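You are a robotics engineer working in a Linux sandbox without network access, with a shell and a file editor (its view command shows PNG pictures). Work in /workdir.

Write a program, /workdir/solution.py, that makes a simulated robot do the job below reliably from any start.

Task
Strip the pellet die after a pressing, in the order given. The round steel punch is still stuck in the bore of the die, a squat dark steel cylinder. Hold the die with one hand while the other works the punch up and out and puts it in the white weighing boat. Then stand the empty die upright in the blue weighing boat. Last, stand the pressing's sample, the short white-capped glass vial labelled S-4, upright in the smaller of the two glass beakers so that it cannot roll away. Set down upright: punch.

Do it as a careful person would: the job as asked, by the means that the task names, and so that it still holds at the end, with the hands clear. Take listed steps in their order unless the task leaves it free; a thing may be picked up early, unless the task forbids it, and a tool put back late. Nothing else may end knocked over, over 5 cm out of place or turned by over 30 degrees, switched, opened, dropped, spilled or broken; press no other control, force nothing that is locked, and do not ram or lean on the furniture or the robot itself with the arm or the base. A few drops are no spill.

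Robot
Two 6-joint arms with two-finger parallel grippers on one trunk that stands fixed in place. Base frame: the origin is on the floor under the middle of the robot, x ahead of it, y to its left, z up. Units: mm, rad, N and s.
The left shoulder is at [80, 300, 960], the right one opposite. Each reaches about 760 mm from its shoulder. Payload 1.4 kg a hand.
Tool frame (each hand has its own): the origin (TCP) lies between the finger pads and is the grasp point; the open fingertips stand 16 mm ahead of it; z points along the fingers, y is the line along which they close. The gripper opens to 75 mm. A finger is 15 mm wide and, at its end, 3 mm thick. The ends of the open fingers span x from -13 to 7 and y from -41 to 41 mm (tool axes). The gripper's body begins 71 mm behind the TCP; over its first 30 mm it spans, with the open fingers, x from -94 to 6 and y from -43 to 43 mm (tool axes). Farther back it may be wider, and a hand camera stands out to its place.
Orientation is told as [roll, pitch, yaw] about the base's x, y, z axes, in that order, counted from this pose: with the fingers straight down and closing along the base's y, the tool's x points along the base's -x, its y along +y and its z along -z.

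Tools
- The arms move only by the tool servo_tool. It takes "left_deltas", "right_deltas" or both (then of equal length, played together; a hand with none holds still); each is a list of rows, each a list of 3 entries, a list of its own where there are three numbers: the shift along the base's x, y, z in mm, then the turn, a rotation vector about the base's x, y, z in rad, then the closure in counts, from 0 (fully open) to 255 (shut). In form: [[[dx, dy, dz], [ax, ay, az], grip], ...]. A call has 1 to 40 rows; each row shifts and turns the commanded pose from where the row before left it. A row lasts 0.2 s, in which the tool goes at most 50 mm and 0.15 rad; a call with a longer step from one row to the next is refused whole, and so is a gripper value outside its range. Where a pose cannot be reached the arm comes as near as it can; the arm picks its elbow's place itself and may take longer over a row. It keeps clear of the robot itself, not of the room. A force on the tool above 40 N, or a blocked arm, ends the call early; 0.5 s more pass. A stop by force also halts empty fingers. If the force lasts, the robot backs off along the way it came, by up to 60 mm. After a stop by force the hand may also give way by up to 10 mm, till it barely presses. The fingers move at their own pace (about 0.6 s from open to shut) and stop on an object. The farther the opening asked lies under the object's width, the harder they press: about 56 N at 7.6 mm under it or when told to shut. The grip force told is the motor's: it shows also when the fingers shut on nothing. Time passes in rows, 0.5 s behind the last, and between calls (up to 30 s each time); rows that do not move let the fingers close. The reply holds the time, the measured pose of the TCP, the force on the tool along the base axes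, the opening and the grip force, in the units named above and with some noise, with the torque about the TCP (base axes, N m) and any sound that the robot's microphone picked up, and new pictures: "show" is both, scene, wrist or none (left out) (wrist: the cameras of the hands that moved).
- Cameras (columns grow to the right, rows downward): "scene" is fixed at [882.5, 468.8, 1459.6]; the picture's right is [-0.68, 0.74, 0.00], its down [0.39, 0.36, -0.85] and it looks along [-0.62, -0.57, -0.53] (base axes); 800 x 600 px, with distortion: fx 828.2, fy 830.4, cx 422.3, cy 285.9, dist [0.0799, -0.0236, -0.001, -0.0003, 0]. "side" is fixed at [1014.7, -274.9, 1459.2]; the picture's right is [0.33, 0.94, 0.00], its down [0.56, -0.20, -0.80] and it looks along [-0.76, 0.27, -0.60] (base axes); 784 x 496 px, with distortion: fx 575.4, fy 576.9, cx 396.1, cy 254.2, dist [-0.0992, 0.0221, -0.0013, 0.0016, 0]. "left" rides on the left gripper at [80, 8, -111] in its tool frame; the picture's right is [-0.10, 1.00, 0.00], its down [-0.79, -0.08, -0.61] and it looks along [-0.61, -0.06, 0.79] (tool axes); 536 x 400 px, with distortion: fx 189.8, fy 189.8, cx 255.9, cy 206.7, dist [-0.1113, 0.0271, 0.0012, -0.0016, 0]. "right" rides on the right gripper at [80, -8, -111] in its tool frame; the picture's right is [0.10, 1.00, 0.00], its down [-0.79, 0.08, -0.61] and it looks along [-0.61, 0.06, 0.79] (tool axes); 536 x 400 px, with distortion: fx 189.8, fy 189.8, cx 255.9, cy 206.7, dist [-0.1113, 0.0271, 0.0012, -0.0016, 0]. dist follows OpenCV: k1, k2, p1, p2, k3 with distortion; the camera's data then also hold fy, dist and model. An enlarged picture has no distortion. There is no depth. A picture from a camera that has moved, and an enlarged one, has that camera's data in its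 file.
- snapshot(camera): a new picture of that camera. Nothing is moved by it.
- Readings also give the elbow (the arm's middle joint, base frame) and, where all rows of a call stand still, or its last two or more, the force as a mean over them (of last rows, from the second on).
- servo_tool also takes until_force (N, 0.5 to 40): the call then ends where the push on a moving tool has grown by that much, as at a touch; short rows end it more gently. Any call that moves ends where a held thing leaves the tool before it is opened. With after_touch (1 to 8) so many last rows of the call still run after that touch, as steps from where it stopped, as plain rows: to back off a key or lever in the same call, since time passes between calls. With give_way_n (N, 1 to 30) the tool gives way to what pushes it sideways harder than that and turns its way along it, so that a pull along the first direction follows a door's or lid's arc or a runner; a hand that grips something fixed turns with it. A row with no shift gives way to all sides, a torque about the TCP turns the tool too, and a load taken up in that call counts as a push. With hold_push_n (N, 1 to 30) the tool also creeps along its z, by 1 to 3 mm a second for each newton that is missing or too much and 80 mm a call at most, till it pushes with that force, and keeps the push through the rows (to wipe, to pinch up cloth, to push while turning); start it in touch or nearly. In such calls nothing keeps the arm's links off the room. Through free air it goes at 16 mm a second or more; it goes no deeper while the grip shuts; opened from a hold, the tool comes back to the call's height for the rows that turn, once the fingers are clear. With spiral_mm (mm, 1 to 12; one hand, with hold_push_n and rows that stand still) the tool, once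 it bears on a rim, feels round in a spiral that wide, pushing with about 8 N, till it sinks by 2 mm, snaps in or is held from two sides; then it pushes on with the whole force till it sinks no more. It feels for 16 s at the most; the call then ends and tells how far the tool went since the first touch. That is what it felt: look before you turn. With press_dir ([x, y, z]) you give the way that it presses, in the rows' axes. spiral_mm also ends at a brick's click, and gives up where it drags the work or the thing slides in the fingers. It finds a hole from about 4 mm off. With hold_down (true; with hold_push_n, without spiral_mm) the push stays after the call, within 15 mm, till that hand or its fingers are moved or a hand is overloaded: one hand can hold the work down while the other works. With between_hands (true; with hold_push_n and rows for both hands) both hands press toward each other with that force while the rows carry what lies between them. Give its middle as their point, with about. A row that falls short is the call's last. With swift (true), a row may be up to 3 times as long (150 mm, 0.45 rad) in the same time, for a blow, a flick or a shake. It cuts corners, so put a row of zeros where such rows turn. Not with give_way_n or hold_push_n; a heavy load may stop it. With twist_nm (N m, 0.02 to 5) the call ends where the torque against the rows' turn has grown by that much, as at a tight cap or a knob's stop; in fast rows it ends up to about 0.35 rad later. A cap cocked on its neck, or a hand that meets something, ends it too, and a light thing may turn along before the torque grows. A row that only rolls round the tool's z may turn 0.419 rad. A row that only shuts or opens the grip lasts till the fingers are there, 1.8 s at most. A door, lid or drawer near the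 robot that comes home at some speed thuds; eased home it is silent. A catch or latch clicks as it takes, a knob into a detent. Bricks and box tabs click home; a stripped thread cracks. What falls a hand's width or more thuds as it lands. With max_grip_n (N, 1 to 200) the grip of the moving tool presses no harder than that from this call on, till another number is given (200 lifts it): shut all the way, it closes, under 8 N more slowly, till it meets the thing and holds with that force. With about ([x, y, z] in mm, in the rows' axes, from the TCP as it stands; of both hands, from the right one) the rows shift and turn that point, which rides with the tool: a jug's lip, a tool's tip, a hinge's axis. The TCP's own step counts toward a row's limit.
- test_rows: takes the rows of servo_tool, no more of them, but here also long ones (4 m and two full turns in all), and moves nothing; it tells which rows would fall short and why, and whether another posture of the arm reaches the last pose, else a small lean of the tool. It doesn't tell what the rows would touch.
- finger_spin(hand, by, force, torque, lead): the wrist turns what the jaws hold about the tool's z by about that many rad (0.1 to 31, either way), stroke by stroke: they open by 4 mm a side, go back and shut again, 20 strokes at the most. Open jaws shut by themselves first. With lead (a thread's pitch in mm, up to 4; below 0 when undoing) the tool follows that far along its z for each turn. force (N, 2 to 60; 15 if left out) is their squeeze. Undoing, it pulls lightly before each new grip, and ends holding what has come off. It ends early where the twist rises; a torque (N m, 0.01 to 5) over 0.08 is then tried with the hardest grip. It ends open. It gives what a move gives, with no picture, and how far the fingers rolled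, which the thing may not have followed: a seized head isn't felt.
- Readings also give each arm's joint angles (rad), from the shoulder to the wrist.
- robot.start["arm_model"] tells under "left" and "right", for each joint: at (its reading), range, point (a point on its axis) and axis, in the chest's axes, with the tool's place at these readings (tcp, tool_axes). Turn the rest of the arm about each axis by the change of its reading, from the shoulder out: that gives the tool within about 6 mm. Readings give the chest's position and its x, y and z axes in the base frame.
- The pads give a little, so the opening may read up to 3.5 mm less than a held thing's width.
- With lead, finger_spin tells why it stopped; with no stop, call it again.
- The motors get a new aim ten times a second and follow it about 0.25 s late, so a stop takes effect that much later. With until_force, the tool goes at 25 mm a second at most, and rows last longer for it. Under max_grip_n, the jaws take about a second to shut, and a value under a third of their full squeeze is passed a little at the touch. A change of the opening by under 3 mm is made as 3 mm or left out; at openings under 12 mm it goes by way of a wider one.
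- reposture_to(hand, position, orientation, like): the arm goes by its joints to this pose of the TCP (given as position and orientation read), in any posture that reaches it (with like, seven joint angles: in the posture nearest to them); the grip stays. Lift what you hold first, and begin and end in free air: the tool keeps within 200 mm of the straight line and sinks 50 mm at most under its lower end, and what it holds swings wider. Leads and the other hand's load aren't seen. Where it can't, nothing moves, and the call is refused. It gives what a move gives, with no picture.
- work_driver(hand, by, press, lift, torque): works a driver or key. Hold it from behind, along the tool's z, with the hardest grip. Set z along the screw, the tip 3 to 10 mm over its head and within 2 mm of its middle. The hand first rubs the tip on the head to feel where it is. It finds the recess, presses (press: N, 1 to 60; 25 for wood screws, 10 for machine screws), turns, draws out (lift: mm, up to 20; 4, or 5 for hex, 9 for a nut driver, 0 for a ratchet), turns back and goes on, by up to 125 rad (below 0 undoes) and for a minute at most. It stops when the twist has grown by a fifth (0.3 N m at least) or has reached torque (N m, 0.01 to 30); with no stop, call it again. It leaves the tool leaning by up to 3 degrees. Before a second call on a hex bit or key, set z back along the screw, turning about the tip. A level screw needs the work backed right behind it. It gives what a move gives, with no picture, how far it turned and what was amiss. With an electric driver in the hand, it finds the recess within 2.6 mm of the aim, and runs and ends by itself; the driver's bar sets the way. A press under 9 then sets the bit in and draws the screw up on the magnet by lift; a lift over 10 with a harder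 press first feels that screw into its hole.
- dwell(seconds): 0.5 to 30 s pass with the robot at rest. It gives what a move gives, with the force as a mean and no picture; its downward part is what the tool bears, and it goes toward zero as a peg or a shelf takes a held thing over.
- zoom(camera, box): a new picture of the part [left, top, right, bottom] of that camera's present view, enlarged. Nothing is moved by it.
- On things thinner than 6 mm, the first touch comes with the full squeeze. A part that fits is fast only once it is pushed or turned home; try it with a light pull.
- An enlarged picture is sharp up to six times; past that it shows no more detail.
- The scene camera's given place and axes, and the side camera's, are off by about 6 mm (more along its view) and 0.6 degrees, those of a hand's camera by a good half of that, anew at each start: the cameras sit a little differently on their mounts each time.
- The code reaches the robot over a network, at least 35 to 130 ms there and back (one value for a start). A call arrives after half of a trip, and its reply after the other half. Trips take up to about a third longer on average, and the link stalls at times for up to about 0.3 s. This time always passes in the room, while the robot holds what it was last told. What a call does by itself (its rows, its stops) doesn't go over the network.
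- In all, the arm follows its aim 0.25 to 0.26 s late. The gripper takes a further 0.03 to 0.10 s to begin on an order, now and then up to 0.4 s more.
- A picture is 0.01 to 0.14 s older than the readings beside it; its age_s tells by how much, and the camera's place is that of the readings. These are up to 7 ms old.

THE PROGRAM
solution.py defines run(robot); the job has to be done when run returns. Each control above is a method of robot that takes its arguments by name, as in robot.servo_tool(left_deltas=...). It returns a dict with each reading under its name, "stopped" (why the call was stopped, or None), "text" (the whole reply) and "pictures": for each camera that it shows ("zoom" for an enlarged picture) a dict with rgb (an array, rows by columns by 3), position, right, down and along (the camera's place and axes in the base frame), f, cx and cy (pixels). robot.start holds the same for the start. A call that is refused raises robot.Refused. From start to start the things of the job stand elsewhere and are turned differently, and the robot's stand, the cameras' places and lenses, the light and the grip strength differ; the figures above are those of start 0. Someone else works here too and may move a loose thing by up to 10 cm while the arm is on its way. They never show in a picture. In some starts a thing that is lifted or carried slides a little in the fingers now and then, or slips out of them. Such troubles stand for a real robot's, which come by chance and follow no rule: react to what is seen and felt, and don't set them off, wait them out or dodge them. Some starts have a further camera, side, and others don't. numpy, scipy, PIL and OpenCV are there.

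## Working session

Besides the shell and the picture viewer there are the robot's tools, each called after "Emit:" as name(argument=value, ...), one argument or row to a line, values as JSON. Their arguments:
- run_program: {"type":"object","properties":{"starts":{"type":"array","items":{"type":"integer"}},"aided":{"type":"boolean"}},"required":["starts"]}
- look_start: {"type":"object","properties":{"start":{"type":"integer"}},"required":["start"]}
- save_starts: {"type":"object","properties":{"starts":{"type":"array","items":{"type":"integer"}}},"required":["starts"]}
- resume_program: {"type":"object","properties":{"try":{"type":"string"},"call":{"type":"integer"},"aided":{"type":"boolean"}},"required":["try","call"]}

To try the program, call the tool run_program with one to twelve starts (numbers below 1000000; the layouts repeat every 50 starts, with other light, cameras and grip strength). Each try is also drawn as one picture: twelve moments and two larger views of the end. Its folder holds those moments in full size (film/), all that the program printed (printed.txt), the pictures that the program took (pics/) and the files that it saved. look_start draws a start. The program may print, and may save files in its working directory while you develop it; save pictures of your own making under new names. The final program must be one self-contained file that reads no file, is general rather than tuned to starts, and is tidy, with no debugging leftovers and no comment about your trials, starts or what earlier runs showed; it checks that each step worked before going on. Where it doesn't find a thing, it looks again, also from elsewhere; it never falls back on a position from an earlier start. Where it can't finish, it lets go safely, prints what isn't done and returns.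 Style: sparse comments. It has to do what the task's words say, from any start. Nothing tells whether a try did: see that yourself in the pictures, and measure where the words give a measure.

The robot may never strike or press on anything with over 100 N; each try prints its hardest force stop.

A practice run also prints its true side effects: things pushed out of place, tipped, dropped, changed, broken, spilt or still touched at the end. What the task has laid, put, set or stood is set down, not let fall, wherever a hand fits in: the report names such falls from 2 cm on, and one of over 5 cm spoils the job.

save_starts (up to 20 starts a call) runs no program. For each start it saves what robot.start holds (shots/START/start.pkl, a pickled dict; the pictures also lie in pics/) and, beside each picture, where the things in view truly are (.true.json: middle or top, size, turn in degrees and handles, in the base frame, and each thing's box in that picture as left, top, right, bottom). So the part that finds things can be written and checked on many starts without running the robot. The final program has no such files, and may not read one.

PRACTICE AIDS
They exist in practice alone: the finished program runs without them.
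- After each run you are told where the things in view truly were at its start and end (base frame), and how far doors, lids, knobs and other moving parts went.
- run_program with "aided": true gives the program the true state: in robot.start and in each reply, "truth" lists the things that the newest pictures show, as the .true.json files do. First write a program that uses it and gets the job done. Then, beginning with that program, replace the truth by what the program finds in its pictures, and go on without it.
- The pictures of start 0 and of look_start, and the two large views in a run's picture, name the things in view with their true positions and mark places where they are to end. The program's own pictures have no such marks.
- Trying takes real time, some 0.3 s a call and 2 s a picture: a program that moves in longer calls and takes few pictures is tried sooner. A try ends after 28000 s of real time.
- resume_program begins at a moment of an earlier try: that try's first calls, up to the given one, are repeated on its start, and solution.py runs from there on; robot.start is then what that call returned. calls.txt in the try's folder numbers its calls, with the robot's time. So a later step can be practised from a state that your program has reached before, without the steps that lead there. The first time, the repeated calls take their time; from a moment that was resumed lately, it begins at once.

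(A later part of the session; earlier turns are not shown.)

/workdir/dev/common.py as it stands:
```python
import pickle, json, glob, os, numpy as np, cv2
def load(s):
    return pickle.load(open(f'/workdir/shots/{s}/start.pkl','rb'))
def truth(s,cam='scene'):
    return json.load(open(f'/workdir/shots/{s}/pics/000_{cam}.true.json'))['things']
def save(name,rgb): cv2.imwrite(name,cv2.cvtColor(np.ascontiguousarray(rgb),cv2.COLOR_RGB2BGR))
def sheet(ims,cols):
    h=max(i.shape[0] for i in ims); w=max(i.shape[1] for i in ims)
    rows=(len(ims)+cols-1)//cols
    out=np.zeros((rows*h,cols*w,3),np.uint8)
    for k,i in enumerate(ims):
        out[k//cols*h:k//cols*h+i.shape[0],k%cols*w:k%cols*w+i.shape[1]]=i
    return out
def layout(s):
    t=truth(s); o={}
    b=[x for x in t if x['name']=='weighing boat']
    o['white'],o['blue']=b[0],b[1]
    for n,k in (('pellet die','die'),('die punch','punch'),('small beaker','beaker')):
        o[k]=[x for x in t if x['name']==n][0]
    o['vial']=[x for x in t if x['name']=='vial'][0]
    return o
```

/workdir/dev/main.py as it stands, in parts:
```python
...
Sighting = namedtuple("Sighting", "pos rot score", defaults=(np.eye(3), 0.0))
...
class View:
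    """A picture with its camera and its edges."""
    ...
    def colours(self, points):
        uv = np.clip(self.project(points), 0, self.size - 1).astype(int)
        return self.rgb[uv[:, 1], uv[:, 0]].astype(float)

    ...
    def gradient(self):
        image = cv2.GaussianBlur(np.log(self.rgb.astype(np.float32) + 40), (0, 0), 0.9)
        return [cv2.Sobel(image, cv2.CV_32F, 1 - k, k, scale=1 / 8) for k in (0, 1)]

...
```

View /workdir/runs/010_start1/looks2.jpg

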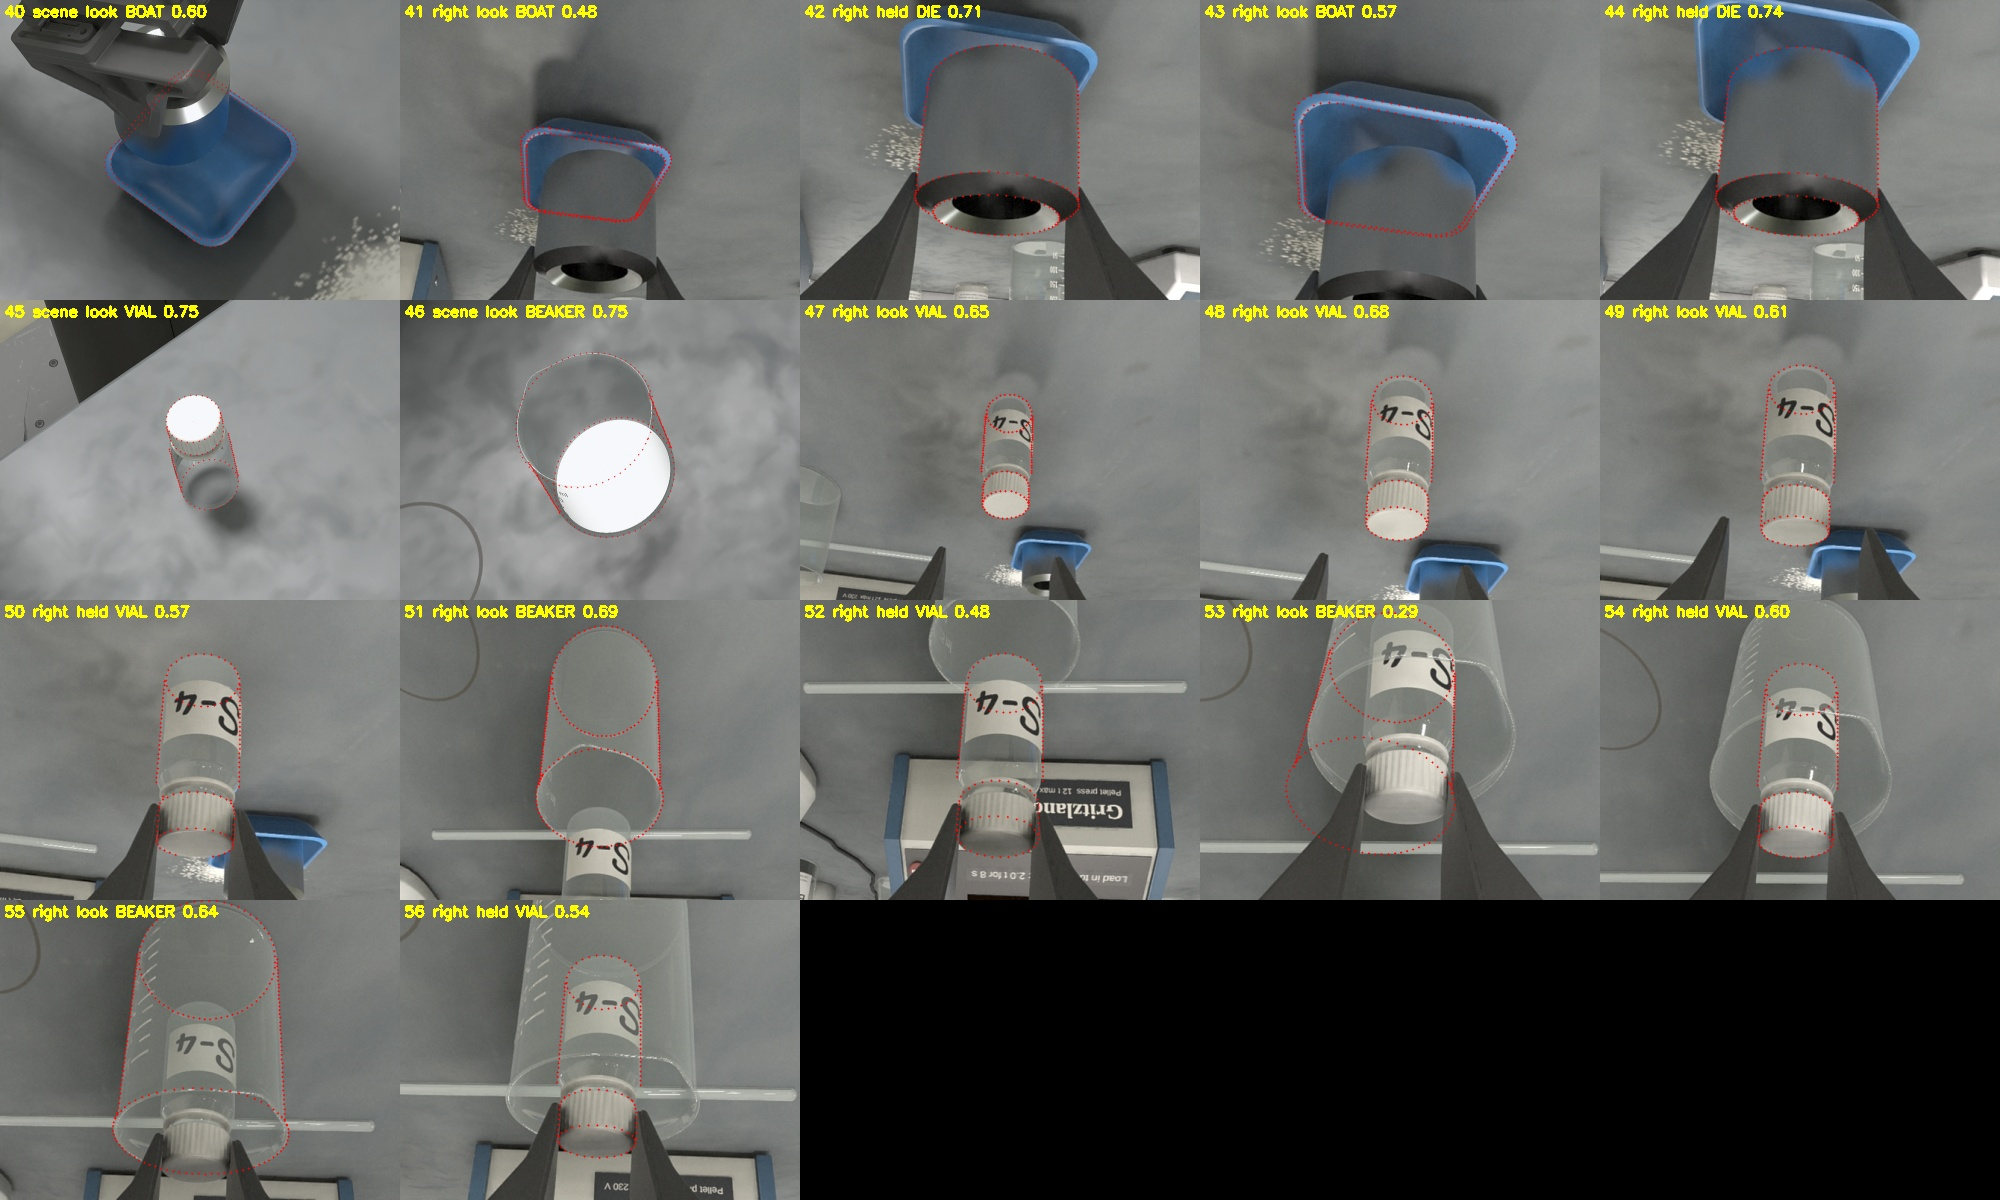

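View /workdir/runs/010_start1/looks1.jpg

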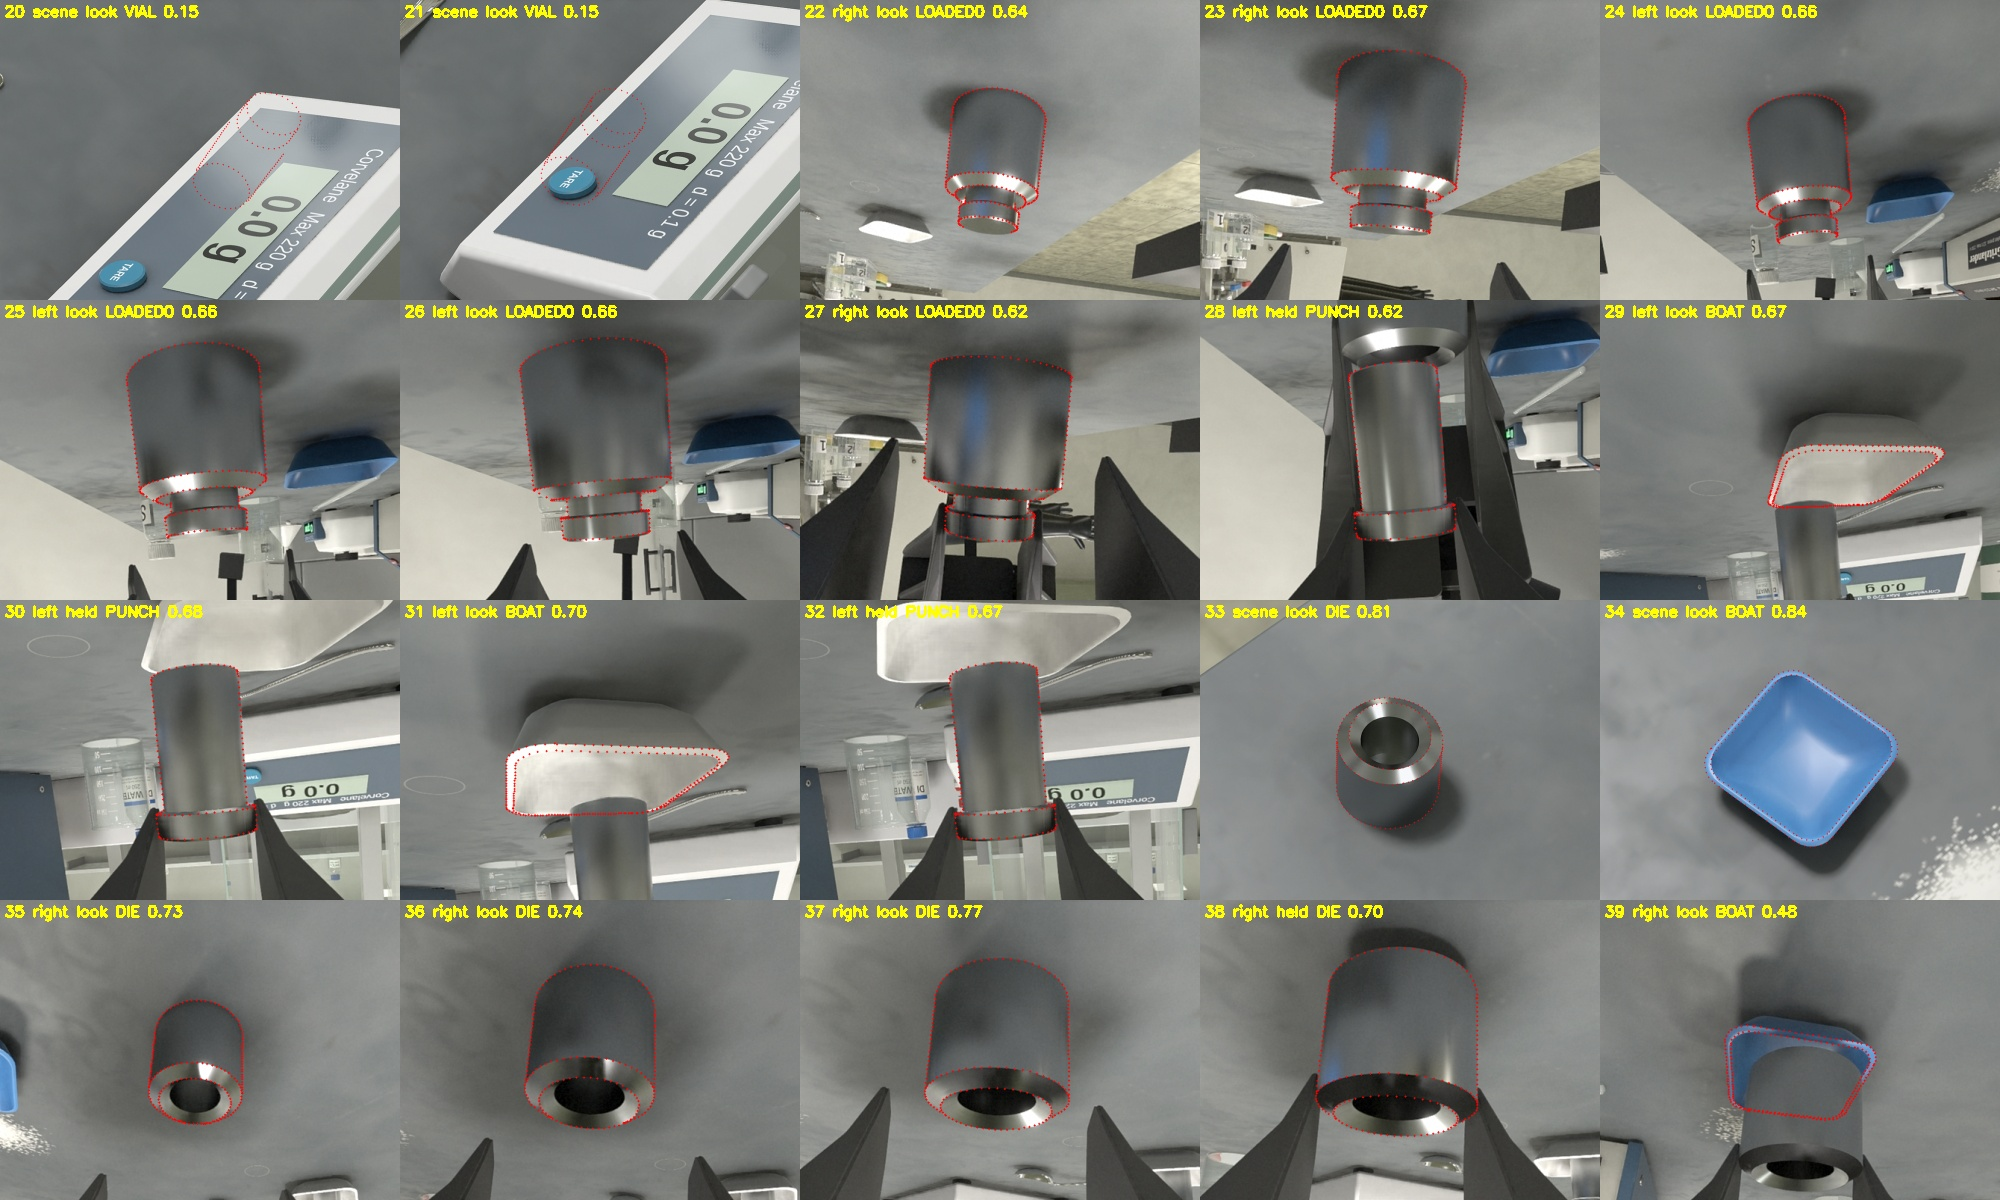

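```bash
cd /workdir/runs/010_start1; sed -n 44,60p calls.txt | cut -c1-260; cd /workdir/dev; cat > rec.py <<'E'
from main import *
from common import save,sheet
import pickle
np.set_printoptions(precision=1,suppress=True,linewidth=200)
def recs(run): return pickle.load(open(f'/workdir/runs/{run}/rec.pkl','rb'))
def view_of(r):
    eye,axes,f,c=r['geo']
    return View(dict(rgb=cv2.imdecode(r['jpg'],1),position=eye,right=axes[0],down=axes[1],along=axes[2],f=f[0],fy=f[1],cx=c[0]+.5,cy=c[1]+.5))
E
cat > t6.py <<'E'
from rec import *
R=recs('010_start1')
for k in (48,49,50):
    v=view_of(R[k]); s=Sighting(*R[k]['s']); e=s.rot.T@(v.eye-s.pos); b=np.arctan2(e[1],e[0])
    z=np.arange(0,64,.25); a=b+np.radians(np.arange(-40,41,4))
    prof=np.array([np.percentile(v.colours(s.pos+np.c_[13.5*np.cos(a),13.5*np.sin(a),np.full(len(a),zz)]@s.rot.T).mean(1),70) for zz in z])
    g=np.gradient(prof); print([(z[i],round(g[i])) for i in range(1,len(z)-1) if abs(g[i])>6 and abs(g[i])>=max(abs(g[i-1]),abs(g[i+1]))])
E
python t6.py
```

```text
44 37.4 s servo_tool
45 38.5 s servo_tool
46 39.5 s servo_tool
47 40.3 s servo_tool
48 41.1 s servo_tool
49 41.8 s servo_tool
50 42.7 s servo_tool
51 43.5 s servo_tool
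52 43.5 s zoom
53 44.7 s servo_tool
54 45.6 s servo_tool
55 46.4 s servo_tool
56 47.2 s servo_tool
57 48.0 s servo_tool
58 48.7 s servo_tool
59 50.2 s servo_tool
60 51.2 s servo_tool
[(np.float64(1.25), 6), (np.float64(11.75), 25), (np.float64(19.75), -18), (np.float64(20.25), 13), (np.float64(21.5), 12), (np.float64(32.0), -21), (np.float64(47.5), 20), (np.float64(48.75), -14), (np.float64(52.5), 20)]
[(np.float64(1.25), 7), (np.float64(11.75), 20), (np.float64(19.5), -9), (np.float64(20.0), -8), (np.float64(21.0), 12), (np.float64(21.5), 8), (np.float64(32.0), -25), (np.float64(47.25), 19), (np.float64(48.0), 7), (np.float64(48.75), -18), (np.float64(52.25), 24)]
[(np.float64(1.25), 9), (np.float64(11.75), 15), (np.float64(19.25), -10), (np.float64(21.25), 14), (np.float64(23.5), -6), (np.float64(32.0), -34), (np.float64(47.0), 20), (np.float64(47.75), 7), (np.float64(48.25), -20), (np.float64(52.0), 24)]
```

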